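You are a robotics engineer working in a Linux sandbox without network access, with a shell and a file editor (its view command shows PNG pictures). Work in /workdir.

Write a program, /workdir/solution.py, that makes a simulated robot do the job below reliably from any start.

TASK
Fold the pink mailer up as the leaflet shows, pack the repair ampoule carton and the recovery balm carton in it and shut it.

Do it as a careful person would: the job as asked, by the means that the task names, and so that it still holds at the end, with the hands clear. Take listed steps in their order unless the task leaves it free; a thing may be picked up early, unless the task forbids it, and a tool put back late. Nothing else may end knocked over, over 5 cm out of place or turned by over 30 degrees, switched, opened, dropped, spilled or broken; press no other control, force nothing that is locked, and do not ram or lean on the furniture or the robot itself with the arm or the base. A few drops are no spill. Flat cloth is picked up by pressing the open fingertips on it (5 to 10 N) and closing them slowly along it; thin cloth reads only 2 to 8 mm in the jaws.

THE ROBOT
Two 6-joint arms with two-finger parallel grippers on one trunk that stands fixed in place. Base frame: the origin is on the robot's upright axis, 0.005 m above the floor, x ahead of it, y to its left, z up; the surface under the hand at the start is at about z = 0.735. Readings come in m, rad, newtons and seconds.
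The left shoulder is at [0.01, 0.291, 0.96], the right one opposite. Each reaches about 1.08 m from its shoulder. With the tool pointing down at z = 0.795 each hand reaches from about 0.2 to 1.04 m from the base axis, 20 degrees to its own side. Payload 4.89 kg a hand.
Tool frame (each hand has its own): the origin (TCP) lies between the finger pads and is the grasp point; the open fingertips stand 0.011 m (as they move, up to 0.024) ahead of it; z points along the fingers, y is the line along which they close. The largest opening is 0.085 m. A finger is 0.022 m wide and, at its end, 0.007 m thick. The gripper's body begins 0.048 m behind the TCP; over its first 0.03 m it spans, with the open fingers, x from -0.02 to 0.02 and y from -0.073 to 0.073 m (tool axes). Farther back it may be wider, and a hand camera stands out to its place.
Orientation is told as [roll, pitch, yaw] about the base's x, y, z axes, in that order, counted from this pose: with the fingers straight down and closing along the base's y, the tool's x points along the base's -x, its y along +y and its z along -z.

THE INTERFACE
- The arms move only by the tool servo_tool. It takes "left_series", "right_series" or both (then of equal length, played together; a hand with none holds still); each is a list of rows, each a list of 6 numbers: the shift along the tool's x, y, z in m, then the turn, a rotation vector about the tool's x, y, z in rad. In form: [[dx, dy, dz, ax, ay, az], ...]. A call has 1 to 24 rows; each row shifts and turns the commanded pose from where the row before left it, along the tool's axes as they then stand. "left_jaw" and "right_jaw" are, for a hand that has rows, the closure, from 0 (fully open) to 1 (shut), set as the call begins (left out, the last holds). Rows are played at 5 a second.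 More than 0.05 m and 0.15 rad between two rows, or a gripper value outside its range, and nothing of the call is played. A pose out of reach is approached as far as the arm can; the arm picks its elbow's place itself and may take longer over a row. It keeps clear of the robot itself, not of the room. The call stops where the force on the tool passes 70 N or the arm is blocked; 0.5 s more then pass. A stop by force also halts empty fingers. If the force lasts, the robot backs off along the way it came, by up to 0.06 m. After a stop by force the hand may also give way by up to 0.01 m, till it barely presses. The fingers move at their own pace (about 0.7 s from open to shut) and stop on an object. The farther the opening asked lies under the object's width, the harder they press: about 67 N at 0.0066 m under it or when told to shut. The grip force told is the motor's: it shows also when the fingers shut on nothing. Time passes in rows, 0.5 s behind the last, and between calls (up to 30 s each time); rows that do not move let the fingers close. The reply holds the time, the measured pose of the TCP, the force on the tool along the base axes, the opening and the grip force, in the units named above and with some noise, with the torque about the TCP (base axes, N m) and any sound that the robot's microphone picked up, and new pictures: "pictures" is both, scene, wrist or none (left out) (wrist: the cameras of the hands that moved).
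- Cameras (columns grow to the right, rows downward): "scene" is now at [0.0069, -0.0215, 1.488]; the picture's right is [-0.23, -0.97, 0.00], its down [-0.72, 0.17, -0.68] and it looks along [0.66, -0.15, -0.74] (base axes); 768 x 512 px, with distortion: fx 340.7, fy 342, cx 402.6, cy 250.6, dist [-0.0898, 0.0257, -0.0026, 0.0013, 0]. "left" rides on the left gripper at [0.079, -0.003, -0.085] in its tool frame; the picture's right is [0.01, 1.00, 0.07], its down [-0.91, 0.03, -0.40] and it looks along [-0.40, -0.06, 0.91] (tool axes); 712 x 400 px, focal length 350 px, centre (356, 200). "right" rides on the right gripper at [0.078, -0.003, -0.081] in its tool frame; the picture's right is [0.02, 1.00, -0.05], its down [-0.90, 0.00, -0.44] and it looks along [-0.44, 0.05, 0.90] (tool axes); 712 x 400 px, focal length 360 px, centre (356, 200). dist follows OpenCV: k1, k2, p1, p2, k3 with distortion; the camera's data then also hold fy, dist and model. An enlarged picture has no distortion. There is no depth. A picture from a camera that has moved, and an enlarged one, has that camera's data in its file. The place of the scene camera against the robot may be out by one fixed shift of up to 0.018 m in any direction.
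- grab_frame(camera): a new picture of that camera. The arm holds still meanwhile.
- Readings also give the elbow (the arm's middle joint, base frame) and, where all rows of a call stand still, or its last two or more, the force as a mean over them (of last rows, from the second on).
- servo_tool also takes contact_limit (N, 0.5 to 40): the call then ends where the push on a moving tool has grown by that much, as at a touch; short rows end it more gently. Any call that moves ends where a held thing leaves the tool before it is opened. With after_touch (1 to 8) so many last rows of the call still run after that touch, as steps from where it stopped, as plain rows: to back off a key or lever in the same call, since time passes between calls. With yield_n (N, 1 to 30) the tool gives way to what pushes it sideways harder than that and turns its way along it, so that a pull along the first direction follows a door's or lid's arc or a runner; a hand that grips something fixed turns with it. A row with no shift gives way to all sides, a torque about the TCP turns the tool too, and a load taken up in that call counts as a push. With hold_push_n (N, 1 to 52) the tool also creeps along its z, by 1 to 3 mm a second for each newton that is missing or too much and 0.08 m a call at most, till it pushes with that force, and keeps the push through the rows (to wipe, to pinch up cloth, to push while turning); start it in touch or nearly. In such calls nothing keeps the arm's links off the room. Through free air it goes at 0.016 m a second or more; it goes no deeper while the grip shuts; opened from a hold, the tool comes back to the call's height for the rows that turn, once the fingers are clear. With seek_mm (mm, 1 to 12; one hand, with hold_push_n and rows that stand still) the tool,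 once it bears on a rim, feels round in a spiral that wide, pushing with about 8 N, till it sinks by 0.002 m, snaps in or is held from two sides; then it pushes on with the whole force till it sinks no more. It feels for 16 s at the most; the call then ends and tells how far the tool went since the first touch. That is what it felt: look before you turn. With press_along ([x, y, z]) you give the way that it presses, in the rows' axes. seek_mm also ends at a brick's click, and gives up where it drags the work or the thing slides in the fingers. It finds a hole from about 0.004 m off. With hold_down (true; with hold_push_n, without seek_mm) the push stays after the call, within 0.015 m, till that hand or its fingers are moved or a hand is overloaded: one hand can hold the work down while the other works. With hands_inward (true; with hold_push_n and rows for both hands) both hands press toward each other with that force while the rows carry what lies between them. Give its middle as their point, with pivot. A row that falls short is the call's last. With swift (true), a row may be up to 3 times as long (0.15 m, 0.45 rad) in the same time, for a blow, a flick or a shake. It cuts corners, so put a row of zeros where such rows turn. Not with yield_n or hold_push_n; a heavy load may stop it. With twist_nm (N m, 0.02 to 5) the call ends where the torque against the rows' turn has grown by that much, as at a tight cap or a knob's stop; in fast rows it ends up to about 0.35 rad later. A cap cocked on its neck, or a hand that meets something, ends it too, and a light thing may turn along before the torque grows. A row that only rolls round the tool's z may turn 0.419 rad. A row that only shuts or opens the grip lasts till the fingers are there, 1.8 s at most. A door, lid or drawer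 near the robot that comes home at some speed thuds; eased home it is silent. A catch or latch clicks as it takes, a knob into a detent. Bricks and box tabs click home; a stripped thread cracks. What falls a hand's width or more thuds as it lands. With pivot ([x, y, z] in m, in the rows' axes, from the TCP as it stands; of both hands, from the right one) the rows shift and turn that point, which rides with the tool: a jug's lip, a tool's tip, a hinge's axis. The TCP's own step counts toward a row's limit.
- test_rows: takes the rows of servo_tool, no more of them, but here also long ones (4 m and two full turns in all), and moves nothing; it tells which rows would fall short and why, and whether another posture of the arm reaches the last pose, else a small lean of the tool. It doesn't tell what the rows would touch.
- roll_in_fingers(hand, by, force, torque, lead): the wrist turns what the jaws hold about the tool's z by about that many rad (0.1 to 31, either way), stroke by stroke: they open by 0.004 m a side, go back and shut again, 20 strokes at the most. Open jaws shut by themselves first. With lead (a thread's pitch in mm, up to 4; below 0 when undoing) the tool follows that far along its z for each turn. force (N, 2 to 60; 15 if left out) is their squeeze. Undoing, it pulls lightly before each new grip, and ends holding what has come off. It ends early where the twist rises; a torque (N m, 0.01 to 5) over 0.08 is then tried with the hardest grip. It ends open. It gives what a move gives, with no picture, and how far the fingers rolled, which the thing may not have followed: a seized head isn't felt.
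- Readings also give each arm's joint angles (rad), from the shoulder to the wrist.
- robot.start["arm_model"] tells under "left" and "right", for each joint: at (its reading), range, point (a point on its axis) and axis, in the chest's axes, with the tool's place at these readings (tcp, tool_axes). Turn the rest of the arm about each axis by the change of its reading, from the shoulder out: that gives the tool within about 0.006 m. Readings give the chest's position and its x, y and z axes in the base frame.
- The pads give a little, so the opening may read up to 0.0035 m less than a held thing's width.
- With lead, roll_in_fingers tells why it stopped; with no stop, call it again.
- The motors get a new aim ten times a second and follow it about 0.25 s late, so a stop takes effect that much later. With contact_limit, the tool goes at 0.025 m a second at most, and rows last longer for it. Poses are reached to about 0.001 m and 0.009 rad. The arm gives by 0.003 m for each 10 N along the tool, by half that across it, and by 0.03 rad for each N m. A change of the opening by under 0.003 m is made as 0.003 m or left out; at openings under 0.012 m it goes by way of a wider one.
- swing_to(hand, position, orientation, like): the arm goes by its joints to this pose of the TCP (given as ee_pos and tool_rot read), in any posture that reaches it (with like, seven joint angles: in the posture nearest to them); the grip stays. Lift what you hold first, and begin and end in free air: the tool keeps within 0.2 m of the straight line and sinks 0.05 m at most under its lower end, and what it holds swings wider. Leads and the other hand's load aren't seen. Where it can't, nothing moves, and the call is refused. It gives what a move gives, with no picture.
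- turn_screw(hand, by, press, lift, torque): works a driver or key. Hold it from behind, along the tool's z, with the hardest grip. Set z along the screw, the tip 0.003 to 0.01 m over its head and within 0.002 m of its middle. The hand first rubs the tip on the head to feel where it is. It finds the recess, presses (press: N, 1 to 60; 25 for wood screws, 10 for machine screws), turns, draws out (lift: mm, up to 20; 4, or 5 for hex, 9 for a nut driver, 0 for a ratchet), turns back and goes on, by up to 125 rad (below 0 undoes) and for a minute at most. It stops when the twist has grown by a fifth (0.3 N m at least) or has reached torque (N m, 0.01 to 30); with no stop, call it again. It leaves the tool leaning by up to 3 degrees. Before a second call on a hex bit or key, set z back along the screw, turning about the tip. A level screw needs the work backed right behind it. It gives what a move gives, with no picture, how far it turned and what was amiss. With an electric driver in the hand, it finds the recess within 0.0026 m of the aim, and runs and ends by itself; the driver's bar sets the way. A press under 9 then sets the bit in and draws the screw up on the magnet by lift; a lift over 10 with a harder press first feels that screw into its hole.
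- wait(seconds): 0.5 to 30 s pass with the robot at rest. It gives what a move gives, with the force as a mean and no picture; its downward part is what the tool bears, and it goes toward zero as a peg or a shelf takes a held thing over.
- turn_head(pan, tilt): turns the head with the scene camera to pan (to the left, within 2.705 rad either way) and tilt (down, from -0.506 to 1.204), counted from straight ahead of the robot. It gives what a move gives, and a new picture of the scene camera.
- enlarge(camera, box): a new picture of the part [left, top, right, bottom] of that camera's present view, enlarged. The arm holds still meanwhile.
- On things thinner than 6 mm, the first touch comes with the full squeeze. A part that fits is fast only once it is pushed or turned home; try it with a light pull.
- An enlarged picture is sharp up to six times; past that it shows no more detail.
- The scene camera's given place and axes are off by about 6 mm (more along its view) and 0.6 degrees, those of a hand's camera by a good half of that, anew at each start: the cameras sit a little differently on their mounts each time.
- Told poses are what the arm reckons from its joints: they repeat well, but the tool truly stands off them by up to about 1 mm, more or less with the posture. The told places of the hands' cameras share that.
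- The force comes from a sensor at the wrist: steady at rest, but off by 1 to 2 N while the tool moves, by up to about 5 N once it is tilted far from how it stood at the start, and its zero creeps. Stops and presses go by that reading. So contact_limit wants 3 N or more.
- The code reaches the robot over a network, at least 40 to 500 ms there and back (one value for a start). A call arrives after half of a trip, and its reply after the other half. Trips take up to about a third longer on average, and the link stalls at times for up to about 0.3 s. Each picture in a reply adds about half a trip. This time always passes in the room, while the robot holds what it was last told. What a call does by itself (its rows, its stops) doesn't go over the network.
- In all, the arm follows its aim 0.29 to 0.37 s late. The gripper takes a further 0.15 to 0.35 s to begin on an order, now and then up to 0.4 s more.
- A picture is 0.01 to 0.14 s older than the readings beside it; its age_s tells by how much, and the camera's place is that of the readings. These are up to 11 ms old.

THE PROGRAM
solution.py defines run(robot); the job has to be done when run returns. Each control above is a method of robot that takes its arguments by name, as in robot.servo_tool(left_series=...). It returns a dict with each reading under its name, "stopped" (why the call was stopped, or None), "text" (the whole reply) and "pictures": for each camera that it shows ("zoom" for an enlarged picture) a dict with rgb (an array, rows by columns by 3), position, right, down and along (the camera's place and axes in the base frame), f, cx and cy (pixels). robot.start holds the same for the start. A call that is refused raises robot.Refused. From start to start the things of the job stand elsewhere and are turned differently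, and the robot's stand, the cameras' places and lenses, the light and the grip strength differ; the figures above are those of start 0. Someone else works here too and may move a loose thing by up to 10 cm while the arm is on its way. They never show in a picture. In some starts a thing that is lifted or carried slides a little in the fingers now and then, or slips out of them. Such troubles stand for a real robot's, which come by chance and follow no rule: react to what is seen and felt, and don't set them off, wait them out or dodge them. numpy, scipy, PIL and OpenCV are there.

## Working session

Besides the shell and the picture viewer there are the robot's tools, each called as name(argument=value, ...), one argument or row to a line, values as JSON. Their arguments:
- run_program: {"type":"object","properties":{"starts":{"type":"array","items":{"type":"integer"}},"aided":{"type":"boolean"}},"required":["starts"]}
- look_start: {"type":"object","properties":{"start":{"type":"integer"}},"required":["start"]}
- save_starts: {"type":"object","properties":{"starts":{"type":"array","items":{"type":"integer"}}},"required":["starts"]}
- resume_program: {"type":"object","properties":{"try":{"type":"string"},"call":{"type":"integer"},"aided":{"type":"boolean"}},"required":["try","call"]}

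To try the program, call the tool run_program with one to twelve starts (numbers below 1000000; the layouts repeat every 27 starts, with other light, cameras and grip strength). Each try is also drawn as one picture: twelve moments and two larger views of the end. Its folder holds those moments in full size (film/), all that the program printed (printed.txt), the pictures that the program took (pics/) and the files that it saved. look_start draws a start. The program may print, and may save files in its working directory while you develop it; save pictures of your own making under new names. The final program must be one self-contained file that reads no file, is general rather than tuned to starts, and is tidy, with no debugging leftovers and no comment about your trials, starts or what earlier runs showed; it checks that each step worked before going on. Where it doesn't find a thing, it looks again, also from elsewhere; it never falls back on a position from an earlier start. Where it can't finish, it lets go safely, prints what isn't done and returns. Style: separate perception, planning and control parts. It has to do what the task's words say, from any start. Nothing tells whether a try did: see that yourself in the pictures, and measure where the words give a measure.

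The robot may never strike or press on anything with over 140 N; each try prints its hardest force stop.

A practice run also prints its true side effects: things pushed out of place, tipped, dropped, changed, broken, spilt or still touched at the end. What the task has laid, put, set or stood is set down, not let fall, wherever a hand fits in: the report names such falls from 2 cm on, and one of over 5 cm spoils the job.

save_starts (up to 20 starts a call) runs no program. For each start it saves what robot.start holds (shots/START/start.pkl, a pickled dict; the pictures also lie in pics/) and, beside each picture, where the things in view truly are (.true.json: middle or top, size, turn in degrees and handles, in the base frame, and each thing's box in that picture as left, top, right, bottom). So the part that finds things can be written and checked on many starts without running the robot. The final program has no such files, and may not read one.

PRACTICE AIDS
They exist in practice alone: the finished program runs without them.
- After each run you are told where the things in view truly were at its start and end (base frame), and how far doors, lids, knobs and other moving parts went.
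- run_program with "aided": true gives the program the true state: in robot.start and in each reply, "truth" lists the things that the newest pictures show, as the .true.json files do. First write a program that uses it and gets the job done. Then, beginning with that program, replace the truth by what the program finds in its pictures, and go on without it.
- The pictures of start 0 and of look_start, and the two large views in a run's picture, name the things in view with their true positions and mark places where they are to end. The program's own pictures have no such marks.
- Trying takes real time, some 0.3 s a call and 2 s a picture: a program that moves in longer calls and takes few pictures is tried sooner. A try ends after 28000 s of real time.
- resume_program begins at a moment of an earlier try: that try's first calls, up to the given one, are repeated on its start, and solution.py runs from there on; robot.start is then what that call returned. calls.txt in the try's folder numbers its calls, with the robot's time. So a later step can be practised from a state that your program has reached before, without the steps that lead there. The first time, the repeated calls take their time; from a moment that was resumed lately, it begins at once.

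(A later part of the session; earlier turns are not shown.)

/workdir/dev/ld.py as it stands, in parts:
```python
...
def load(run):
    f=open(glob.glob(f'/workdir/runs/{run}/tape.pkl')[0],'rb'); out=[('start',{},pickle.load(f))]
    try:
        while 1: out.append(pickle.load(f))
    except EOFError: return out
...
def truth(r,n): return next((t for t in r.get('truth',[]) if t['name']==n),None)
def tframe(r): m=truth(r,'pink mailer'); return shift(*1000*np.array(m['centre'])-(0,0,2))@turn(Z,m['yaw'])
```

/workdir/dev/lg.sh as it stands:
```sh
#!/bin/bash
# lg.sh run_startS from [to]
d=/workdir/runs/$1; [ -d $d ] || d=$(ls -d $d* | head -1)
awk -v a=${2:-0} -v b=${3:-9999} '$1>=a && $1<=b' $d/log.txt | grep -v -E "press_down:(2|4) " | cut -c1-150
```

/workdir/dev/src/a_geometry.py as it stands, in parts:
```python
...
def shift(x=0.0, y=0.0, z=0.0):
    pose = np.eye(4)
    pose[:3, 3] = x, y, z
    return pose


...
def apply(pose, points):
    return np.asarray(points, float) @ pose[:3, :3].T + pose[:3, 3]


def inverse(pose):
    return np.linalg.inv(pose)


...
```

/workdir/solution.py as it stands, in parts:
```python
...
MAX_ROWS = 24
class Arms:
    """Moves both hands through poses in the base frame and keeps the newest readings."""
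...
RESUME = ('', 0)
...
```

```bash
cd /workdir/dev; ./lg.sh 039_start1 205 249
```

```text
206 hold:8 l0,1,4 w30  @0,0,1 y0.5 
207 hold:9 l0,1,4 w30  @0,0,1 y0.5 
208 hold:10 l0,1,4 w3  @1,-1,1 y-0.1 
209 pinch_wing:3 r2,-1,-1 w71  @0,-1,1 y-0.1 
210 pinch_wing:7 r3,-1,0 w71 RWg=139 @0,0,1 y0.8 
211 pinch_wing:8 r2,0,-1 w31 L=-1 RWg=143 @0,-1,1 y-0.0 
212 pinch_wing:9 r2,-1,0 w10 RWg=170 @1,-1,1 y-0.2 
213 release_wing:1 r3,-1,0 w70 RWg=128 @0,0,1 y-0.2 
214 release_wing:2 r2,-1,0 w70 RWg=91 @0,-1,1 y0.1 
215 pinch_wing:7 r3,-1,0 w70 RWg=140 @0,0,1 y0.8 
216 pinch_wing:8 r2,0,0 w30 RWg=143 @0,0,1 y-0.2 
217 pinch_wing:9 r2,-1,0 w8 RWg=172 @0,0,1 y-0.2 
218 let_go:3 l0,1,4 w30  @0,0,1 y-0.2 
219 park:6 l1,0,2 w30  @-1,-1,1 y-0.7 
220 ld_lid_flaps:6 l0,1,4 w0  @-1,0,1 y-1.1 
221 ld_lid_flaps:7 l0,1,4 w0 RWg=165 TF=68 @-4,6,1 y-2.9 !STOP row 19 (right hand): the held thing left the tool; the comm
222 ld_lid_flaps:7 l1,1,4 w0 r2,-1,0 w11 TF=58 @-5,6,1 y-3.2 
223 pinch_wing:3 l0,1,5 w70  @-6,6,1 y-3.2 
224 pinch_wing:7 l-6,4,6 w71 r9,-4,0 w17 LWg=39 RWg=172 @16,-17,1 y16.8 
225 pinch_wing:8 l-6,6,3 w30 r9,-5,1 w18 LWg=34 @18,-19,1 y18.8 
226 pinch_wing:9 l-8,2,5 w10 r9,-2,0 w14 LWg=52 @10,-11,1 y10.8 
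227 release_wing:1 l0,7,4 w70 r3,-6,1 w19 LWg=31 @16,-22,1 y21.8 
228 release_wing:2 l0,2,4 w70  @3,-11,1 y9.8 
229 pinch_wing:7 l-2,1,4 w70 LWg=129 @8,2,1 y-1.2 !STOP row 7 (right hand): the held thing left the tool; the comma
230 pinch_wing:7 l-1,1,4 w70 r3,0,-1 w10  @8,3,1 y-2.2 
231 pinch_wing:8 l-1,1,4 w31 LWg=133 @13,1,1 y0.8 
232 pinch_wing:9 l0,1,5 w10 LWg=164 @13,1,1 y0.8 
233 release_wing:1 l-1,0,5 w71 LWg=116 @14,1,1 y0.8 
234 release_wing:2 l0,0,4 w71 LWg=87 @13,2,1 y-0.9 
235 ld_lid_flaps:11 l0,1,4 w71  @12,2,1 y-0.7 
236 release_wing:1 r2,0,0 w70 RWg=104 @4,15,1 y3.8 
237 release_wing:2 r2,-1,0 w70  @5,15,1 y3.8 
238 ld_lid_flaps:11 r2,-1,0 w70  @5,15,1 y3.8 
239 park:6 l1,0,1 w71 r0,0,-1 w70  @5,15,1 y3.8 
240 LOOK lwing:86 rwing:98 tuck:60  @0,0,1 y0.4
241 shut_lid:6 l0,-1,3 w0 r2,0,0 w0  @0,0,1 y0.4 
242 shut_lid:9 l0,-1,3 w0 r2,0,0 w0  @0,0,1 y0.4 
243 shut_lid:10 r1,-1,5 w0 L=13 TF=109 @0,10,1 y1.4 
244 shut_lid:11 l1,3,6 w0 r2,-3,1 w0 L=62 TF=115 @0,5,1 y2.4 
245 shut_lid:12 l1,2,12 w0 L=66 TF=112 @0,7,1 y2.6 
246 shut_lid:13 l1,0,8 w0 r1,0,0 w0 L=71 TF=103 @0,8,1 y2.3 
247 shut_lid:14 r3,-6,41 w0 L=80 TF=98 @0,9,1 y2.4 
248 park:6 l1,0,1 w0 r0,0,0 w0  @0,7,1 y2.4 
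249 LOOK lid:58 tuck:90  @1,1,1 y-0.7
249 TROUBLE the lid crease stands at 58 degrees
```

```bash
cd /workdir/runs; ls 039_start1 039_start1/film; ls 039_start1/pics | tail -8; cat ../dev/mont.py; cat ../dev/dv2.py; cat ../dev/tape.py
```

```text
039_start1:
calls.txt
film
film.png
log.txt
looks.pkl
pics
printed.txt
solution.py
tape.pkl

039_start1/film:
00_0s.png
01_23s.png
02_57s.png
03_84s.png
04_109s.png
05_139s.png
06_189s.png
07_248s.png
08_316s.png
09_395s.png
10_517s.png
11_608s.png
245_zoom.json
245_zoom.png
246_zoom.json
246_zoom.png
284_zoom.json
284_zoom.png
294_zoom.json
294_zoom.png
import sys,glob
from PIL import Image, ImageDraw
# mont.py cols scale files...
cols=int(sys.argv[1]); sc=float(sys.argv[2]); fs=sys.argv[3:]
if not fs:
    run=sorted(glob.glob('/workdir/runs/*'))[-1]
    fs=[f for f in sorted(glob.glob(run+'/pics/*.png')) if '/000_' not in f]
ims=[Image.open(f) for f in fs]
w=int(max(i.size[0] for i in ims)*sc); h=int(max(i.size[1] for i in ims)*sc)
W=Image.new('RGB',(w*cols,h*((len(ims)+cols-1)//cols)))
for k,i in enumerate(ims):
    j=i.convert('RGB').resize((int(i.size[0]*sc),int(i.size[1]*sc)),Image.LANCZOS); D=ImageDraw.Draw(j); D.rectangle([0,0,70,12],fill='black'); D.text((2,0),fs[k].split('/')[-1][:-4],fill='yellow')
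    W.paste(j,((k%cols)*w,(k//cols)*h))
W.save('/workdir/pics/m.png'); print(W.size)


# ---- dev logging (truth is only printed, never used)
np.set_printoptions(suppress=True, linewidth=200, precision=1)
import inspect as _ins, time as _time
_SHORT = lambda n: ''.join(w[0] for w in n.split()[2:]).upper() if n.split()[-1] != 'wing' else n.split()[2][0].upper()+'Wg'
class _Spy:
    def __init__(s, robot):
        s.r = robot; s.start = robot.start; s.Refused = robot.Refused; s.old = {}; s.note(robot.start); s.f = open('log.txt', 'w'); s.job = None
    def note(s, r): s.seen = {t['name']: t for t in r.get('truth') or []}
    def log(s, *a): print(s.r.count, *a, file=s.f, flush=True)
    def true_frame(s):
        d = s.seen; t = d['pink mailer']; c = np.array(t['centre'])*1000; M = shift(*c)@turn(Z, t['yaw'])
        L = {'front wall': (0,-54), 'back wall': (0,54), 'left outer wall': (-90.7,0), 'right outer wall': (90.7,0)}
        for k, g in (('left', -1), ('right', 1)):
            if abs(d.get(f'pink mailer {k} outer wall', {}).get('now', 9)) < 1: L[k+' wall top'] = (g*153.7, 0); L[k+' inner wall'] = (g*160.7, 0)
        A = [(0,0)]; B = [c[:2]]
        for n, p in L.items():
            if 'pink mailer '+n in d: A.append(p); B.append(np.array(d['pink mailer '+n]['pivot'][:2])*1000)
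        A = np.array(A)@[1,1j]; B = np.array(B)@[1,1j]
        if len(A) > 3:
            w = ((B-B.mean())*(A-A.mean()).conj()).sum(); w /= abs(w); o = B.mean()-w*A.mean()
            M = shift(o.real, o.imag, c[2]) @ turn(Z, np.degrees(np.angle(w)))
        return M
    def state(s):
        A = {_SHORT(n): t['now'] for n, t in sorted(s.seen.items()) if 'now' in t and 'mailer' in n}
        ch = {n: v for n, v in A.items() if abs(v-s.old.get(n, 0)) > 2.5}; s.old.update(ch); o = ' '.join(f"{n}={v:.0f}" for n, v in ch.items())
        if 'pink mailer' in s.seen and s.job and s.job.frame is not None:
            D = inverse(s.job.frame)@s.true_frame(); o += f" @{D[0,3]:.0f},{D[1,3]:.0f},{D[2,3]-2:.0f} y{heading(D[:,0]):.1f}".replace('-0,','0,').replace('-0 ','0 ')
            if s.seen['pink mailer']['tilt']: o += f" t{s.seen['pink mailer']['tilt']}"
        return o
    def __getattr__(s, name):
        def call(**kw):
            r = getattr(s.r, name)(**kw); s.note(r)
            if name == 'servo_tool':
                fr = next((f for f in _ins.stack(0)[1:] if f.function not in ('move','go','lift','set_jaws')))
                odd = [l for l in r['text'].split('\n') if not l.startswith(('time_s','left_','right_','chest','head pan','stopped','stops so')) and 'joints allow' not in l]
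                if r['stopped']: odd.insert(0, 'STOP ' + r['stopped'][11:70])
                odd = ' | '.join(odd).replace(', approached as far as the arm can','').replace(' (1 is at the shoulder)','')
                R = s.job.frame[:3,:3].T if s.job.frame is not None else np.eye(3)
                s.log(f'{fr.function[-12:]}:{fr.lineno-fr.frame.f_code.co_firstlineno}', *[f"{h[0]}{','.join(str(int(round(x))) for x in R@r[h+'_force'])} w{1000*r[h+'_width']:.0f}" for h in ('left','right') if h+'_series' in kw or np.linalg.norm(r[h+'_force']) > 6], s.state(), '!'+odd[:170] if odd else '')
                if 'reach' in odd: print(s.r.count, fr.function, odd[:150])
            return r
        return call
_look = Job.look
def _look2(self, *c):
    spy = self.arms.robot; before = spy.__dict__.get('lastfolds', {})
    try: _look(self, *c)
    finally: spy.log('LOOK', ' '.join(f"{k.replace('left ','l').replace('right ','r').replace(' ','')}:{v:.0f}" for k, v in self.folds.items() if k in c or abs(v-before.get(k,0)) > 3), spy.state()); spy.lastfolds = dict(self.folds)
Job.look = _look2
_init = Job.__init__
def _init2(self, robot): _init(self, robot); robot.job = self
Job.__init__ = _init2
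_withdraw = Job.withdraw
def _withdraw2(self):
    spy = self.arms.robot; spy.log('TROUBLE', _sys.exc_info()[1]); spy.troubles = spy.__dict__.get('troubles', 0)+1; print('at call', spy.r.count)
    if spy.troubles > MAX_TROUBLES: raise KeyboardInterrupt
    _withdraw(self)
Job.withdraw = _withdraw2
_run0 = run
def run(robot):
    with suppress(KeyboardInterrupt): _run0(_Spy(robot))
_fm = find_mailer
def find_mailer(view, frame, folds, creases):
    with open('looks.pkl', 'ab') as f: _pk.dump((dict(vars(view), rgb=view.rgb.astype('u1')), frame, dict(folds), creases), f)
    return _fm(view, frame, folds, creases)

# ---- dev harness: record replies, replay the first N on a resumed try
import pickle as _pk, sys as _sys, io as _io
class Tape:
    def __init__(s, robot, src, n):
        s._r = robot; s.Refused = robot.Refused; s._old = []; s.count = 0; s._out = _sys.stdout
        s._f = open('tape.pkl', 'wb'); s.start = robot.start
        if src:
            f = open(f'/workdir/runs/{src}/tape.pkl', 'rb'); s.start = _pk.load(f)
            s._old = [_pk.load(f) for _ in range(n)]; _sys.stdout = _io.StringIO()
        _pk.dump(dict(s.start), s._f)
    def __getattr__(s, name):
        def call(**kw):
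            s.count += 1
            if s._old:
                nm, k, r = s._old.pop(0)
                same = nm == name and k.keys() == kw.keys() and all(k[a] == kw[a] or (np.shape(k[a]) == np.shape(kw[a]) and not isinstance(k[a], str) and np.allclose(k[a], kw[a], atol=2e-5)) for a in k)
                if not same: print('REPLAY DIFFERS at', s.count, nm, name, file=s._out)
                if not s._old: _sys.stdout = s._out
            else:
                try: r = getattr(s._r, name)(**kw)
                except s.Refused as e: r = str(e)
            _pk.dump((name, kw, r), s._f); s._f.flush()
            if isinstance(r, str): raise s.Refused(r)
            return r
        return call
_run = run
def run(robot):
    _run(Tape(robot, *RESUME))
```

```bash
cd /workdir/dev; ./lg.sh 039_start11 100 153
```

```text
100 fold_ears:4 l0,-1,2 w0 LBE=95 LFE=145 @0,0,0 y-0.2 
101 fold_ears:4 l0,-2,3 w0 LBE=80 LFE=82 @0,1,0 y-0.1 
102 park:6 l1,0,1 w0  @0,0,0 y-0.1 
103 LOOK back:50 lfrontear:81 lbackear:80  @0,0,0 y-0.1
104 e_outer_wall:13 l0,-2,4 w85  @0,0,0 y-0.1 
105 e_outer_wall:14 l0,-2,3 w85 r-5,-1,1 w3 FW=82 ROW=6 @1,-1,17 y-0.2 t10 
106 e_outer_wall:15 l0,-2,3 w85  @1,-1,17 y-0.1 t9 
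107 e_outer_wall:16 r-3,-1,3 w3 FW=65 LIW=3 LOW=8 LWT=4 ROW=1 @0,0,0 y-0.4 
108 e_outer_wall:17 l-1,-2,3 w85 LBE=95 LFE=97 LIW=7 LOW=93 LWT=8 @0,0,0 y-0.3 
109 e_outer_wall:18 l0,-2,3 w85 LBE=80 LFE=82 LIW=1 LOW=43 LWT=1 @-1,0,0 y-0.1 
110 e_outer_wall:19 r-5,-1,2 w3 FW=90 LFE=85 @-1,-1,0 y0.1 
111 park:6 l0,0,1 w85  @-1,0,0 y-0.1 
112 LOOK back:52 louter:43  @0,0,0 y-0.2
113 hold:8 l0,-1,3 w30  @0,0,0 y-0.2 
114 hold:9 l0,-2,4 w30  @0,0,0 y-0.2 
115 hold:10 l0,-2,4 w3  @0,0,0 y-0.2 
116 let_go:3 r-5,-1,0 w30  @0,0,0 y-0.1 
117 park:6 r-2,0,0 w30  @-1,0,1 y-0.3 
118 e_outer_wall:13 r-4,-1,0 w85  @-1,0,1 y-0.3 
119 e_outer_wall:14 l0,-2,5 w3 r-4,-1,0 w85  @-3,0,14 y-0.1 t9 
120 e_outer_wall:15 r-4,0,0 w85  @-3,0,14 y-0.2 t9 
121 e_outer_wall:16 l0,-2,4 w3 FW=65 LFE=82 RIW=3 ROW=7 RWT=3 @-2,-1,0 y-0.3 
122 e_outer_wall:17 r-3,-1,0 w85 RBE=93 RFE=93 RIW=7 ROW=92 RWT=8 @-2,-1,0 y-0.2 
123 e_outer_wall:18 r-4,0,0 w85 RBE=78 RFE=80 RIW=1 ROW=43 RWT=1 @-1,-1,0 y-0.3 
124 e_outer_wall:19 l0,-3,4 w3 FW=90 LFE=85 RFE=85 @-1,0,0 y-0.5 
125 park:6 r-1,0,0 w85  @-1,0,0 y-0.1 
126 LOOK back:53 router:42  @0,0,0 y0.2
127 k_inner_wall:9 r-1,0,0 w26  @0,0,1 y0.2 
128 k_inner_wall:10 r0,0,10 w26 BW=86 LOW=40 RBE=89 @0,0,1 y0.2 
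129 let_go:3 l1,-1,4 w30 r-1,0,10 w26  @-1,0,0 y0.0 
130 park:6 l0,0,2 w30 r0,0,10 w27 L=-3 @-1,0,0 y-0.0 
131 k_inner_wall:14 l0,-1,3 w0 r-1,0,7 w26 LOW=56 RBE=112 RFE=109 ROW=40 @15,1,0 y0.2 
132 k_inner_wall:16 l-1,-2,4 w48 r-1,0,7 w26  @15,0,0 y0.3 
133 k_inner_wall:17 l0,0,0 w48 BW=64 FW=56 LFE=71 LOW=46 RBE=78 RFE=80 @174,21,0 y3.2 
134 k_inner_wall:17 l0,0,0 w48  @174,21,0 y3.2 
135 k_inner_wall:20 l0,0,0 w29  @174,21,0 y3.2 
136 k_inner_wall:20 l0,0,1 w26  @174,21,0 y3.2 
137 k_inner_wall:20 l0,0,0 w20  @174,21,0 y3.2 
138 k_inner_wall:20 l0,0,0 w14  @174,21,0 y3.2 
139 k_inner_wall:20 l0,0,0 w14  @174,21,0 y3.2 
140 k_inner_wall:20 l0,0,0 w6  @174,21,0 y3.2 
141 k_inner_wall:24 l0,0,0 w6  @174,21,0 y3.2 
142 k_inner_wall:24 l0,0,0 w6  @174,21,0 y3.2 
143 k_inner_wall:24 l0,0,1 w6  @174,21,0 y3.2 
144 k_inner_wall:24 l0,-2,4 w6  @174,21,0 y3.2 
145 k_inner_wall:24 l0,-5,16 w6  @174,21,0 y3.2 
146 k_inner_wall:24 l0,-8,31 w6  @174,21,0 y3.2 
147 k_inner_wall:25 l0,0,0 w6  @174,21,0 y3.2 
148 k_inner_wall:26 l0,0,0 w26  @174,21,0 y3.2 
149 k_inner_wall:27 l-1,1,0 w26  @174,21,0 y3.2 
150 k_inner_wall:32 r-1,1,0 w26  @174,21,0 y3.2 
151 park:6 l0,0,1 w26 r-1,0,0 w26  @174,21,0 y3.2 
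152 LOOK back:63 louter:18 ltop:50 linner:50  @0,0,0 y0.2
152 TROUBLE the left outer crease stands at 18 degrees
```

```bash
cd /workdir/dev; ./lg.sh 039_start11 14 99 | cut -c1-120; echo; ./lg.sh 039_start1 112 175 | cut -c1-120
```

```text
16 lide_to_edge:9 l-1,0,2 w0 r-2,1,0 w0  @0,0,0 y-0.1 
19 press_down:14 l-1,-2,12 w0 r-1,2,8 w0  @0,0,0 y-0.1 
20 press_down:14 l0,0,9 w0 r-1,2,8 w0  @0,0,0 y-0.1 
21 lide_to_edge:14 l-2,1,8 w0 r-2,4,9 w0  @23,-58,0 y-19.5 
22 lide_to_edge:15 l-1,-1,2 w0 r-2,1,0 w0  @23,-59,0 y-19.5 
23 park:6 l0,-1,1 w0 r-1,1,0 w0  @-4,13,0 y6.1 
24 LOOK   @0,0,0 y0.1
25 lide_to_edge:9 l-1,-1,2 w0 r-2,1,0 w0  @0,0,0 y0.1 
28 press_down:14 l0,-2,9 w0 r-2,-2,9 w0  @0,0,0 y0.1 
29 press_down:14 l0,-2,9 w0 r-2,1,8 w0  @0,0,0 y0.1 
30 lide_to_edge:14 l-2,-1,9 w0 r-2,3,7 w0  @3,-10,0 y-5.0 
31 lide_to_edge:15 l0,-1,2 w0 r-2,1,0 w0  @3,-10,0 y-5.0 
32 park:6 l0,-1,1 w0 r-2,0,0 w0  @0,3,0 y1.1 
33 LOOK   @0,1,0 y0.0
34 se_back_wall:7 l-1,-2,5 w0 r-1,-1,1 w0  @0,0,0 y0.2 
35 se_back_wall:9 l-1,-2,4 w0 r-1,0,3 w0 FW=-3 @0,-6,30 y-0.1 t22 
36 se_back_wall:10 l-1,-3,5 w0  @0,-6,30 y-0.0 t22 
37 se_back_wall:11 r-1,-1,0 w0  @2,-6,6 y-1.2 t5 
38 se_back_wall:12 r-1,-1,0 w0  @3,-7,6 y-1.6 t4 
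39 se_back_wall:13 r-1,0,1 w0  @3,-8,4 y-2.1 t3 
42 press_down:14 r0,1,19 w0  @3,-7,0 y-1.9 
43 press_down:14 r0,-2,22 w0  @3,-7,0 y-1.9 
44 press_down:14 r1,-2,24 w0  @3,-7,0 y-1.9 
45 press_down:14 r-2,1,23 w0  @3,-7,0 y-1.9 
46 press_down:14 r-2,1,23 w0  @3,-7,0 y-1.9 
47 se_back_wall:16 l-1,-2,4 w0 r1,-2,24 w0 BW=28 L=1 @4,-4,0 y-2.2 
48 se_back_wall:16 l-1,-2,5 w0 r1,-1,24 w0 BW=103 LWg=20 L=4 @4,-4,0 y-2.5 
49 se_back_wall:16 l-1,-2,5 w0 r1,-1,24 w0 BW=93 @4,-4,0 y-2.5 
50 se_back_wall:16 l-1,-2,5 w0 r1,-2,24 w0 BW=83 LWg=17 @4,-4,0 y-2.5 
51 se_back_wall:16 l-1,-2,5 w0 r1,-1,24 w0 BW=73 @4,-4,0 y-2.5 
52 se_back_wall:17 l0,-1,4 w0 r-1,0,0 w0 BW=65 LWg=15 L=1 @4,-6,0 y-2.4 
53 park:6 l0,-1,1 w0 r-2,0,0 w0  @4,-6,0 y-2.4 
54 LOOK back:64 lwing:16 tuck:4  @0,0,0 y-0.0
55 e_front_wall:5 l-1,-1,2 w0  @0,0,0 y-0.0 
56 e_front_wall:6 l0,-1,2 w0  @0,0,0 y-0.0 
59 press_down:14 l-1,-4,24 w0  @0,1,0 y-0.0 
60 press_down:14 l-1,-2,26 w0  @0,1,0 y-0.0 
61 e_front_wall:8 l-1,-2,27 w0 r-1,-1,0 w0  @0,1,0 y0.1 
62 e_front_wall:9 l0,0,26 w0 r-1,-1,0 w0 FW=72 @0,2,0 y0.5 
63 e_front_wall:9 l0,1,25 w0 r-1,1,0 w0 FW=48 @0,2,0 y0.5 
64 e_front_wall:10 l0,-1,2 w0  @0,1,0 y0.5 
65 park:6 l1,0,1 w0 r-2,0,0 w0  @0,1,0 y0.5 
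66 LOOK back:59 front:53  @0,3,0 y-0.0
67 hold:8 r-5,0,0 w30  @0,3,0 y0.0 
68 hold:9 r-5,0,0 w30  @0,3,0 y-0.0 
69 hold:10 r-5,1,3 w3 FW=52 @1,2,0 y-0.3 
70 hold:16 r-6,0,6 w3 FW=89 @0,1,0 y-0.1 
71 e_front_wall:16 r-5,1,5 w3 BW=61 @1,1,0 y-0.3 
72 carry:2 r-3,1,6 w3  @1,13,0 y-14.9 
73 LOOK front:93  @0,0,0 y0.0
74 hold:8 l0,-1,4 w30  @-1,0,0 y-0.0 
75 hold:9 l0,-2,4 w30 r-6,-1,6 w3  @-1,0,0 y-0.0 
76 hold:10 l0,-2,3 w3 r-5,-1,6 w3  @-1,0,0 y-0.0 
77 let_go:3 r-5,-1,0 w30  @-1,0,0 y-0.3 
78 park:6 r-2,0,0 w30  @-1,0,0 y-0.3 
79 fold_ears:3 r-5,0,0 w0  @-1,0,0 y-0.2 
80 fold_ears:4 r-4,-1,0 w0 BW=53 RBE=74 @-1,0,0 y-0.2 
81 fold_ears:4 r-2,-1,1 w0 RBE=139 @-1,0,0 y0.1 
82 fold_ears:4 r-4,-1,0 w0 RBE=78 @-1,0,0 y-0.1 
83 fold_ears:3 l1,-2,7 w3 r-4,-1,0 w0  @-1,0,0 y-0.1 
84 fold_ears:4 r-4,0,0 w0 RFE=76 @-1,0,0 y-0.1 
85 fold_ears:4 r-5,-1,0 w0 BW=49 RBE=94 RFE=143 @0,0,0 y-0.1 
86 fold_ears:4 r-5,0,0 w0 RBE=78 RFE=80 @0,0,0 y-0.1 
87 park:6 l0,-2,7 w3 r-2,0,0 w0  @-1,0,0 y0.0 
88 LOOK back:49 front:90 rfrontear:90 rbackear:78  @0,0,0 y0.1
89 hold:8 l0,-1,6 w3 r-4,-1,0 w30  @0,0,0 y-0.0 
90 hold:9 l-1,-2,8 w3 r-4,-1,0 w30  @0,0,0 y-0.0 
91 hold:10 r-5,-2,1 w3  @0,0,0 y-0.0 
92 let_go:3 l1,-2,3 w30  @0,0,0 y-0.2 
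93 park:6 l0,-1,1 w30 BW=52 @0,0,0 y-0.2 
94 fold_ears:3 l0,-2,3 w0  @0,0,0 y-0.2 
95 fold_ears:4 l1,-1,3 w0 LBE=76 @0,0,0 y-0.2 
96 fold_ears:4 l-1,-2,4 w0 LBE=142 @0,0,0 y-0.3 
97 fold_ears:4 l1,-1,3 w0 LBE=80 @0,0,0 y-0.2 
98 fold_ears:3 l0,-1,3 w0  @0,1,0 y-0.1 
99 fold_ears:4 l-1,-1,3 w0 LFE=78 @0,1,0 y-0.1 

112 e_outer_wall:16 l0,2,6 w3 FW=64 RIW=3 ROW=7 RWT=4 @0,0,1 y0.1 
113 e_outer_wall:17 r3,0,1 w85 RBE=94 RFE=96 RIW=7 ROW=93 RWT=8 @-1,0,1 y0.3 
114 e_outer_wall:18 r1,0,0 w85 RBE=80 RFE=80 RIW=1 ROW=44 RWT=1 @0,0,1 y0.1 
115 e_outer_wall:19 l0,1,5 w3 FW=89 RFE=85 @0,2,1 y-0.0 
116 park:6 r1,0,-1 w85  @0,1,1 y-0.3 
117 LOOK back:53 router:43  @0,0,1 y0.3
118 k_inner_wall:9 r1,0,0 w26  @0,0,1 y0.6 
119 k_inner_wall:10 r1,1,10 w28 BW=86 LOW=40 RBE=89 @-1,0,1 y0.9 
120 let_go:3 l0,2,4 w30 r1,0,9 w28  @-1,0,1 y0.9 
121 park:6 l0,1,1 w30 r2,0,9 w28 L=-3 ROW=40 @-1,0,1 y0.9 
122 k_inner_wall:14 l1,2,3 w0 r1,0,7 w28 LOW=56 RBE=106 RFE=102 @10,1,1 y0.9 
123 k_inner_wall:16 l0,2,3 w48 r1,0,7 w28 LOW=66 @10,1,1 y0.9 
124 k_inner_wall:17 l0,0,6 w49 r1,0,7 w28 LBE=89 LFE=89 LIW=22 LOW=88 LWT=99 @11,0,1 y1.4 
125 k_inner_wall:17 l2,1,2 w49 r1,0,7 w28 LIW=60 @11,0,1 y1.4 
126 k_inner_wall:20 l1,0,0 w29 r1,0,6 w28 RBE=93 RFE=88 @-1,1,1 y0.4 
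127 k_inner_wall:20 l2,1,3 w27 r1,0,6 w28 LIW=63 @-2,1,1 y0.3 
128 k_inner_wall:20 l0,1,3 w19 r1,0,6 w28 LIW=91 LWT=79 @-2,1,1 y0.4 
129 k_inner_wall:20 l0,1,1 w14 LIW=99 @-1,2,1 y0.4 !STOP row 5 (left hand): the held thing left the tool; the comman | h
130 k_inner_wall:20 l-2,1,0 w15 r2,-1,7 w28  @-1,2,1 y0.4 
131 k_inner_wall:20 l-1,0,0 w15 r2,0,6 w28  @-1,2,2 y0.4 t1 
132 k_inner_wall:20 l1,2,1 w10 r0,0,6 w28  @-1,2,1 y0.4 
133 k_inner_wall:25 l-1,0,14 w10  @-1,2,1 y0.4 
134 k_inner_wall:26 l1,1,0 w26 r1,-1,6 w28  @-1,2,1 y0.4 
135 k_inner_wall:27 l0,0,0 w26  @-1,2,1 y0.4 
136 k_inner_wall:29 l1,0,0 w0  @-1,2,1 y0.4 
137 k_inner_wall:30 l0,0,0 w0 LIW=86 LWT=93 @-1,3,1 y0.4 
138 k_inner_wall:32 r1,0,-1 w26 RBE=83 RFE=85 @-2,4,1 y0.4 
139 park:6 l1,1,2 w0 r1,-1,-1 w26  @-2,4,1 y0.4 
140 LOOK back:89 rwing:-3 lfrontear:89 lbackear:89 louter:87 ltop:90 linner:90  @0,1,1 y0.5
141 hold:8 l0,2,4 w30  @0,0,1 y0.8 
142 hold:9 l0,1,4 w30  @0,0,1 y0.6 
143 hold:10 l0,1,4 w3  @1,-1,1 y0.1 
144 k_inner_wall:14 r2,0,0 w0 RBE=86 ROW=61 @0,0,1 y-0.2 
145 k_inner_wall:16 r2,0,0 w48 RFE=88 ROW=71 @0,0,1 y-0.2 
146 k_inner_wall:17 r1,0,2 w48 RBE=89 RIW=13 ROW=88 RWT=99 @0,-1,1 y-0.4 
147 k_inner_wall:17 r0,0,1 w48 RIW=44 @1,0,1 y-0.5 
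148 k_inner_wall:20 r1,1,0 w28 RIW=57 @0,-1,1 y-0.5 
149 k_inner_wall:20 r0,0,3 w26 RIW=63 @1,0,1 y-0.3 
150 k_inner_wall:20 r0,0,0 w22 RIW=88 RWT=79 @1,0,1 y-0.5 !STOP row 3 (right hand): the held thing left the tool; the co
151 k_inner_wall:20 l1,2,4 w3 r0,0,0 w20  @1,-1,1 y-0.4 
152 k_inner_wall:20 r1,-1,-1 w15 RIW=99 @1,0,1 y-0.3 t1 !STOP row 5 (right hand): the held thing left the tool; the comm
153 k_inner_wall:20 l0,1,4 w3 r1,0,-1 w15  @0,0,1 y-0.2 t1 
154 k_inner_wall:20 r0,0,-1 w15  @0,0,1 y-0.2 
155 k_inner_wall:20 r-2,-1,0 w10  @2,0,1 y-0.3 
156 k_inner_wall:25 r-2,0,7 w10  @1,0,1 y-0.2 
157 k_inner_wall:26 r0,0,0 w26  @1,-1,1 y-0.6 
158 k_inner_wall:27 r1,0,-1 w26  @1,-1,1 y-0.6 
159 k_inner_wall:29 r1,0,-1 w0  @1,-1,1 y-0.6 
160 k_inner_wall:30 r0,0,-1 w0 RIW=90 RWT=89 @1,-1,1 y-0.6 
161 let_go:3 l0,2,4 w30  @1,-1,1 y-0.6 
162 park:6 l0,1,2 w30 BW=89 @1,-1,1 y-0.6 
163 park:6 l0,1,2 w30 r1,0,0 w0  @1,-1,1 y-0.5 
164 LOOK rfrontear:89 rbackear:89 router:88 rtop:90 rinner:90  @1,0,1 y0.3
165 seek_carton:2 l0,1,2 w85 r1,0,0 w85  @1,0,1 y0.3 
168 park:6 r1,0,0 w85  @1,0,1 y0.3 
169 pick_up:5 l0,0,0 w85  @1,0,1 y0.3 
171 pick_up:5 l0,0,1 w85  @1,0,1 y0.3 
173 pick_up:12 l0,0,1 w72  @1,0,1 y0.3 
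174 pick_up:13 l0,0,0 w72  @1,0,1 y0.3 
175 pick_up:16 l0,0,1 w49  @1,0,1 y0.3 
```

```bash
cd /workdir/dev; python3 mont.py 2 0.9 ../runs/039_start1/film/11_608s.png ../runs/039_start1/pics/294_zoom.png ../runs/039_start1/pics/284_zoom.png ../runs/039_start1/pics/246_zoom.png
```

```text
(1382, 920)
```

View /workdir/pics/m.png

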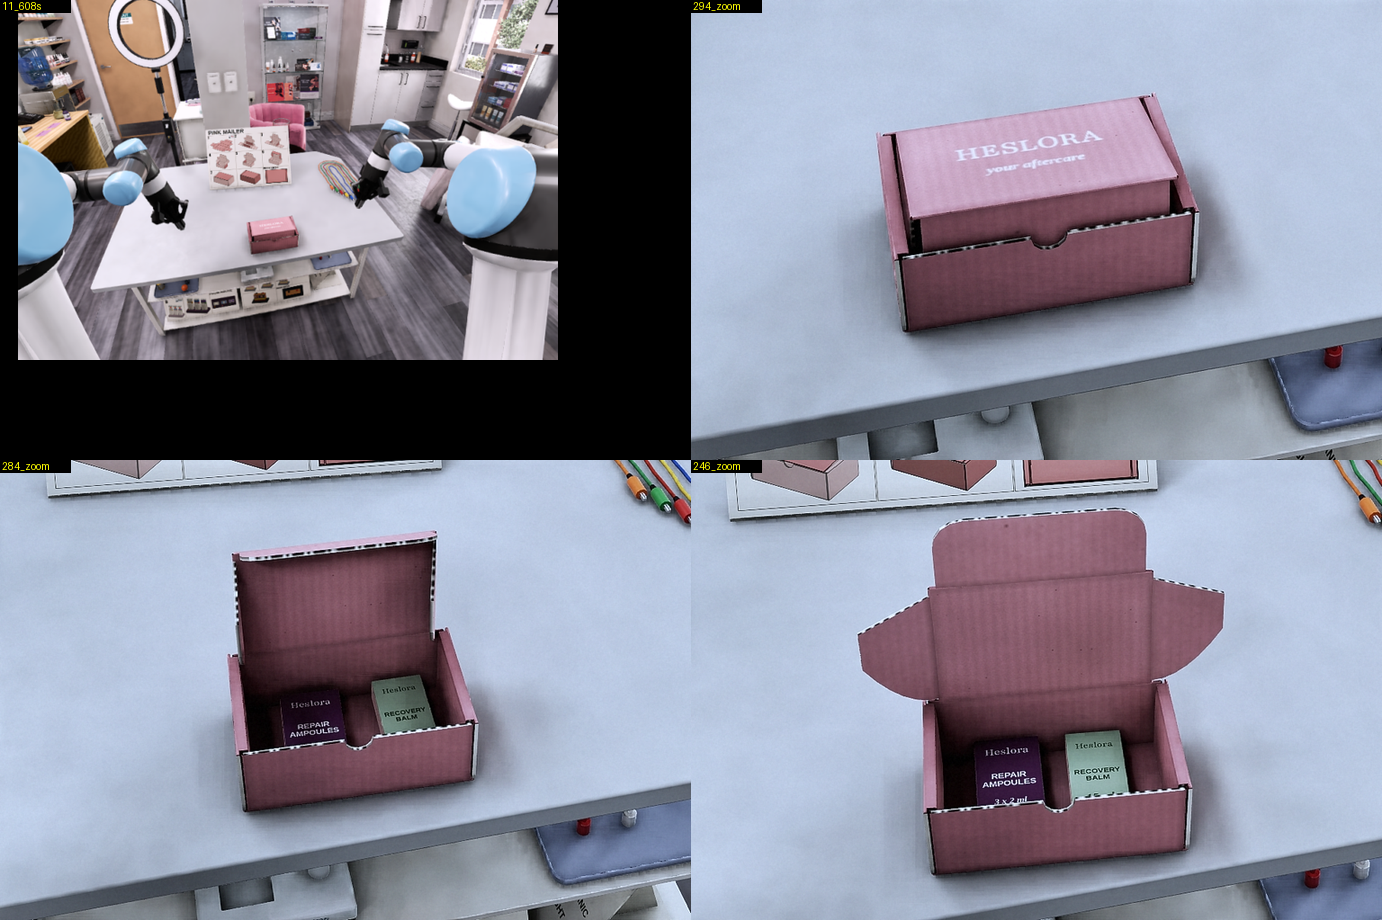

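```bash
cd /workdir/dev; cat ct.py; python3 ct.py 039_start1 178 249 | cut -c1-170
```

```text
import sys
from ld import *
T=load(sys.argv[1]+'*')
for i in range(int(sys.argv[2]),int(sys.argv[3])+1):
    n,k,r=T[i]
    if n!='servo_tool' or not truth(r,'pink mailer'): continue
    h='left' if 'left_series' in k else 'right'; t=truth(r,'repair ampoule carton' if h=='left' else 'recovery balm carton')
    if not t: continue
    I=inverse(tframe(r)); C=shift(*1000*np.array(t['centre']))@turn(Z,t['yaw'])
    print(i,'c',apply(I,C[:3,3]).round(),t['yaw']-truth(r,'pink mailer')['yaw'],t.get('tilt'),'tcp in c',apply(inverse(C),1000*np.array(r[h+'_ee_pos'])).round(),r[h+'_width'],r[h+'_grasp_force'],t['size'] if 'contact_limit' in k else '')Traceback (most recent call last):
  File "/workdir/dev/ct.py", line 5, in <module>
    n,k,r=T[i]
          ~^^^
IndexError: list index out of range
```

```bash
cd /workdir/dev; cat ld.py; cat > ct.py <<'E'
import sys
from ld import *
T=load(sys.argv[1])
old={}
for i in range(int(sys.argv[2]),min(len(T)-1,int(sys.argv[3]))+1):
    n,k,r=T[i]
    if isinstance(r,str) or not truth(r,'pink mailer'): continue
    o=[]
    for nm in ('repair ampoule carton','recovery balm carton'):
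        t=truth(r,nm)
        if not t: continue
        I=inverse(tframe(r)); C=shift(*1000*np.array(t['centre']))
        s=np.r_[apply(I,C[:3,3]),t['yaw']-truth(r,'pink mailer')['yaw'],t.get('tilt') or 0]
        if nm not in old: o.append(str(t['size']))
        if nm not in old or np.abs(s-old[nm]).max()>1.5: old[nm]=s; o.append(nm[:3]+' '+' '.join(f'{x:.0f}' for x in s))
    if o: print(i,*o)
E

```

```text
import pickle, json, glob
exec(''.join(open(f).read() for f in sorted(glob.glob('/workdir/dev/src/*.py'))))
np.set_printoptions(suppress=True,precision=2,linewidth=200)
def shot(i):
    s=pickle.load(open(f'/workdir/shots/{i}/start.pkl','rb')); T={}
    for c in ('left','right','scene'): T.update({t['name']:t for t in json.load(open(f'/workdir/shots/{i}/pics/000_{c}.true.json'))['things']})
    m=T['pink mailer']; return s,T,shift(*1000*np.array(m['centre'])-(0,0,2))@turn(Z,m['yaw'])
def sheet(ims, cols):
    ims=[np.clip(i if i.ndim==3 else np.dstack([i]*3),0,255).astype('u1') for i in ims]
    h=max(i.shape[0] for i in ims); w=max(i.shape[1] for i in ims)
    ims=[np.pad(i,((0,h+2-i.shape[0]),(0,w+2-i.shape[1]),(0,0))) for i in ims]; ims+=[0*ims[0]]*(-len(ims)%cols)
    cv2.imwrite('/workdir/pics/m.png',np.vstack([np.hstack(ims[k:k+cols]) for k in range(0,len(ims),cols)])[...,::-1])
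def load(run):
    f=open(glob.glob(f'/workdir/runs/{run}/tape.pkl')[0],'rb'); out=[('start',{},pickle.load(f))]
    try:
        while 1: out.append(pickle.load(f))
    except EOFError: return out
def views(T):
    return [View(p, 'scene' if c=='zoom' else c) for n,k,r in T[1:] if not isinstance(r,str) for c,p in (r.get('pictures') or {}).items()]
def draw(v,F,folds):
    im=np.ascontiguousarray(v.rgb.astype('u1'))
    for f in faces(folds,eye_in(v,F)): cv2.polylines(im,[(v.project(apply(F,f))*16).astype('i4')],True,(0,90,255),1,cv2.LINE_AA,4)
    return im
def truth(r,n): return next((t for t in r.get('truth',[]) if t['name']==n),None)
def tframe(r): m=truth(r,'pink mailer'); return shift(*1000*np.array(m['centre'])-(0,0,2))@turn(Z,m['yaw'])
```

```bash
cd /workdir/dev; python3 ct.py 039_start1 178 249; cat ../runs/039_start1/printed.txt | tail -5; ./lg.sh 036_start0 195 260 | cut -c1-130
```

```text
178 [0.049, 0.096, 0.019] rep -33 -4 88 0 13 [0.042, 0.101, 0.019] rec 269 153 10 -1 0
179 rep -33 4 86 0 13 rec 269 150 10 -1 0
180 rep -31 4 18 0 13
181 rep -32 4 13 0 0
198 rec 34 -6 87 0 13
199 rec 34 3 85 0 13
200 rec 34 1 17 -1 13
201 rec 33 0 13 -1 0
221 rep -32 2 13 1 0 rec 35 1 13 0 0
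224 rep -28 -4 13 1 0 rec 43 -2 13 2 0
228 rep -25 -4 13 0 0 rec 47 -1 13 4 0
229 rep -27 -3 13 -1 0 rec 46 -1 13 2 0
236 rep -29 -3 13 -1 0
247 rep -28 -4 13 0 0 rec 44 0 12 2 0
248 rec 23 2 13 0 0
Trouble trying to shut the lid: the lid crease stands at 58 degrees
at call 249
195 pinch_wing:8 r0,1,-1 w31  @1,-1,1 y0.2 
196 pinch_wing:9 r-1,0,0 w9 RWg=172 @1,0,1 y-0.1 
197 release_wing:1 r-1,0,0 w70 RWg=131 @1,0,1 y-0.1 
198 release_wing:2 r-1,1,0 w70 RWg=92 @1,-1,1 y-0.1 
199 pinch_wing:7 r0,0,0 w70 RWg=144 @1,-1,1 y-0.2 
200 pinch_wing:8 r0,0,0 w30  @1,0,1 y-0.1 
201 pinch_wing:9 r-2,-1,-1 w10 RWg=170 @1,0,1 y-0.1 
202 let_go:3 l1,1,2 w30  @1,0,1 y-0.1 
203 park:6 l1,1,1 w30  @1,0,1 y-0.2 
204 ld_lid_flaps:6 l1,1,2 w0  @1,0,1 y-0.3 
205 ld_lid_flaps:7 l2,2,2 w0 TF=59 @1,1,1 y0.6 
206 ld_lid_flaps:7 l2,1,2 w0  @0,1,1 y-0.4 
207 pinch_wing:3 l1,1,2 w70  @0,1,1 y-0.8 
208 pinch_wing:7 l0,1,3 w70 LWg=136 @9,0,1 y1.1 
209 pinch_wing:8 l1,2,2 w30  @8,0,1 y-0.4 
210 pinch_wing:9 l2,1,2 w9 LWg=168 @9,0,1 y0.3 
211 release_wing:1 l1,1,2 w71 LWg=120 @9,0,1 y-0.4 
212 release_wing:2 l2,1,2 w71 LWg=89 @8,1,1 y-1.1 
213 pinch_wing:7 l0,1,2 w71 LWg=131 @8,1,1 y-1.7 
214 pinch_wing:8 l1,2,1 w31 LWg=136 @9,0,1 y-0.1 
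215 pinch_wing:9 l2,0,3 w10 LWg=166 @10,0,1 y0.4 
216 release_wing:1 l1,0,2 w71 LWg=119 @10,0,1 y-0.1 
217 release_wing:2 l2,1,2 w71 LWg=93 @10,0,1 y-0.4 
218 ld_lid_flaps:11 l2,2,2 w71  @10,0,1 y-0.6 
219 release_wing:1 r-1,0,0 w70 RWg=116 @7,8,1 y2.3 
220 release_wing:2 r-1,1,0 w70 RWg=103 @9,11,1 y4.1 
221 ld_lid_flaps:11 r-1,1,0 w70  @9,12,1 y4.5 
222 park:6 l1,1,1 w71 r0,1,0 w70  @9,12,1 y4.5 
223 LOOK rwing:102 lwing:88 tuck:133  @3,3,1 y0.7
224 shut_lid:4 l1,2,2 w0 r0,0,-1 w0  @3,2,1 y0.3 
225 shut_lid:7 l2,2,2 w0 r-1,0,-1 w0  @3,0,1 y0.3 
226 shut_lid:8 l2,0,9 w0 L=11 TF=115 @3,2,1 y0.2 
227 shut_lid:9 l2,-2,6 w0 r-1,3,4 w0 L=58 @2,3,1 y-0.3 
228 shut_lid:10 l1,-3,6 w0 r-1,2,10 w0 L=62 @2,3,1 y-0.3 
229 shut_lid:11 l0,0,2 w0 r-1,0,9 w0 L=64 TF=105 @2,3,1 y-0.1 
230 shut_lid:12 l0,-1,9 w0 L=92 TF=88 @2,2,1 y0.0 
231 park:6 l1,1,1 w0 r0,0,0 w0  @2,2,1 y-0.3 
232 LOOK lid:92 tuck:90  @3,0,1 y-1.3
```

View /workdir/pics/leaf.png

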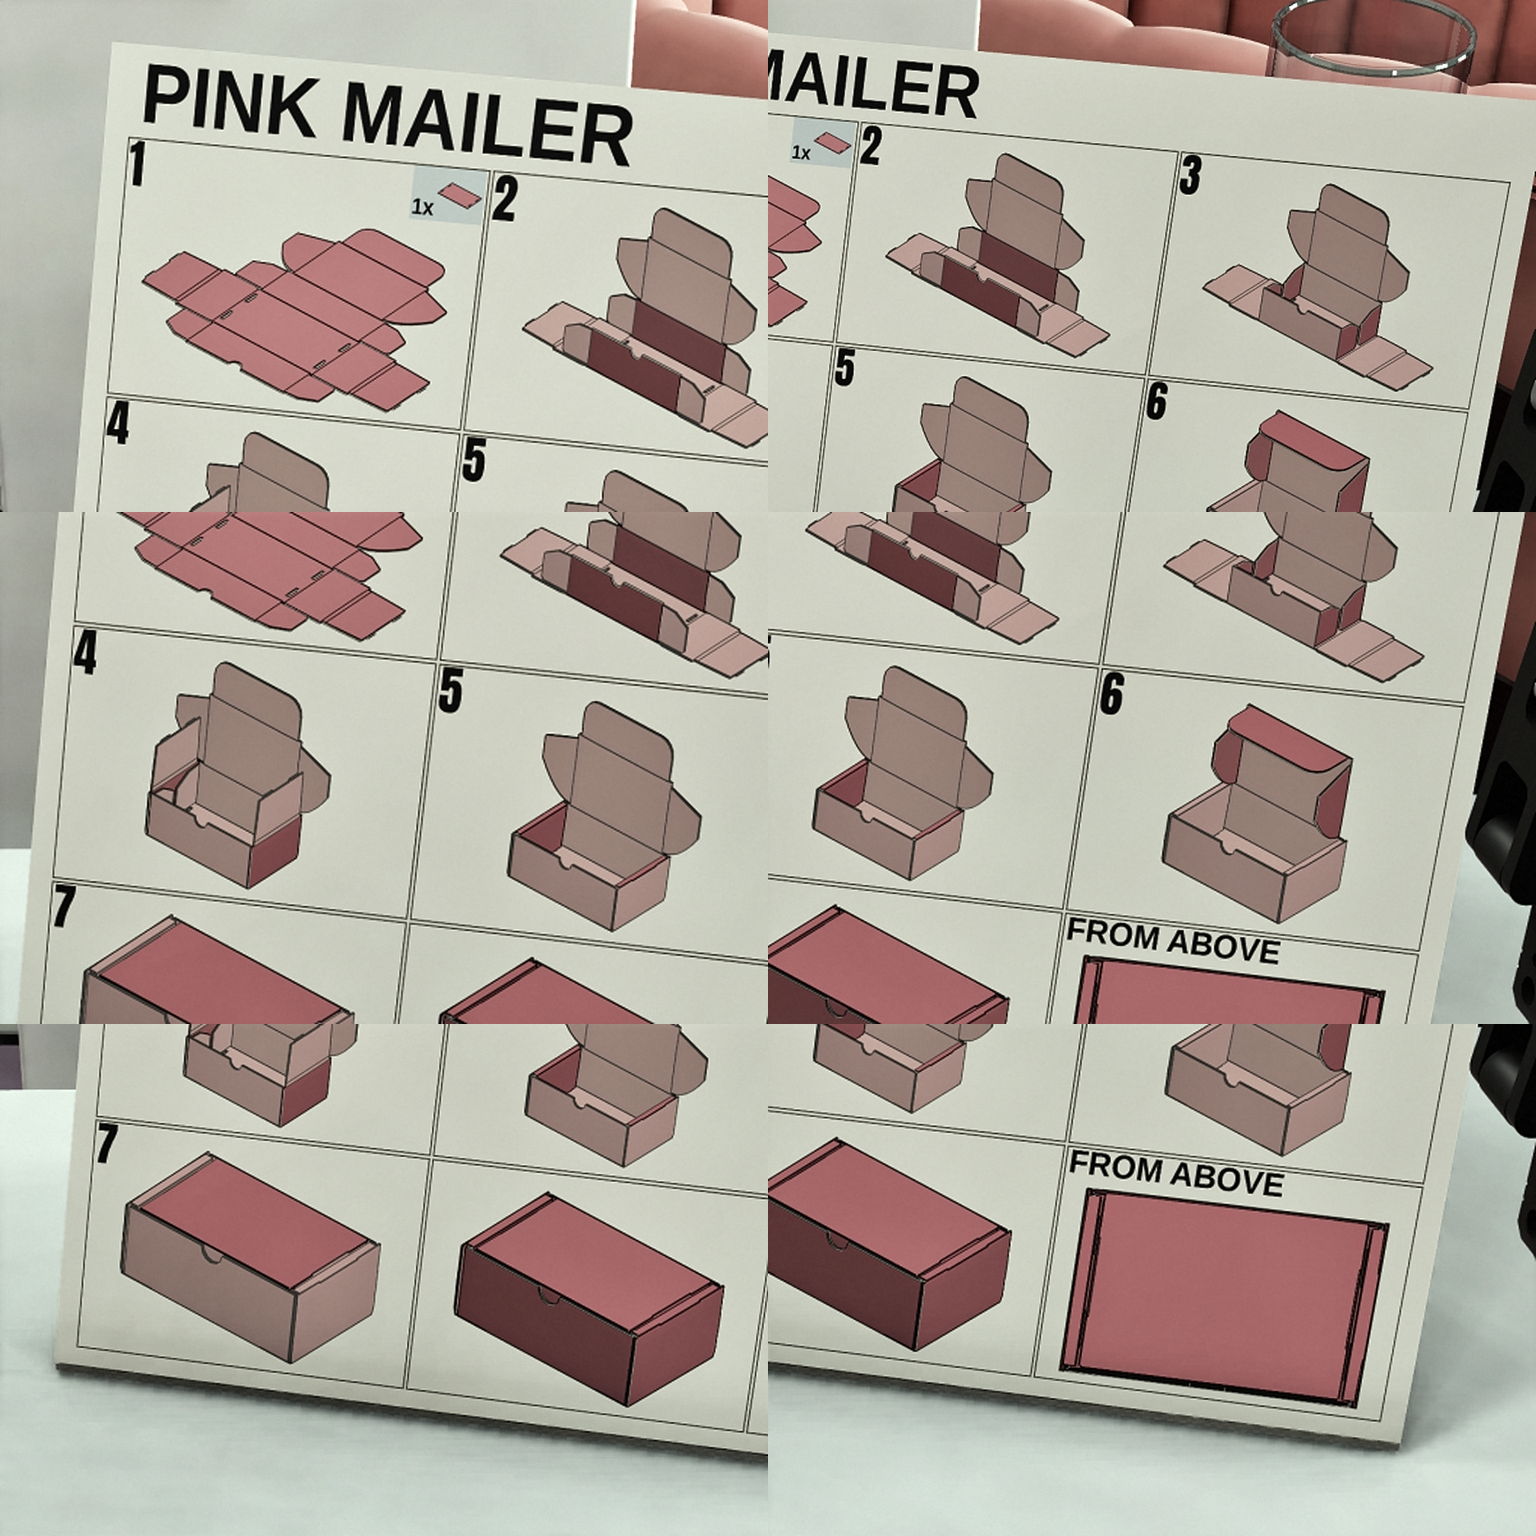

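```bash
cd /workdir/dev; cat > mk.sh <<'E'
#!/bin/bash
# mk.sh [max troubles] [try call] [rows per call after replay] [stop at call] : logging build;  mk.sh final : clean build
cd /workdir/dev
if [ "$1" = final ]; then cat src/*.py > ../solution.py
else { cat src/*.py dv2.py; echo "MAX_TROUBLES = ${1:-1}"; echo "RESUME = ('$2', ${3:-0})"; echo "SLOW, STOP = ${4:-24}, ${5:-99999}"; cat tape.py; } > ../solution.py; fi
python3 -m py_compile ../solution.py
E
python3 - <<'E'
s=open('tape.py').read()
s=s.replace("            s.count += 1\n","            s.count += 1\n            if s.count > STOP: raise KeyboardInterrupt\n")
s+='''
_move0 = Arms.move
def move(self, *a, **k):
    global MAX_ROWS
    if self.robot.r.count >= RESUME[1]: MAX_ROWS = SLOW
    return _move0(self, *a, **k)
Arms.move = move
'''
open('tape.py','w').write(s)
E
./mk.sh 0 039_start11 130 2 152
```

```text
(no output)
```

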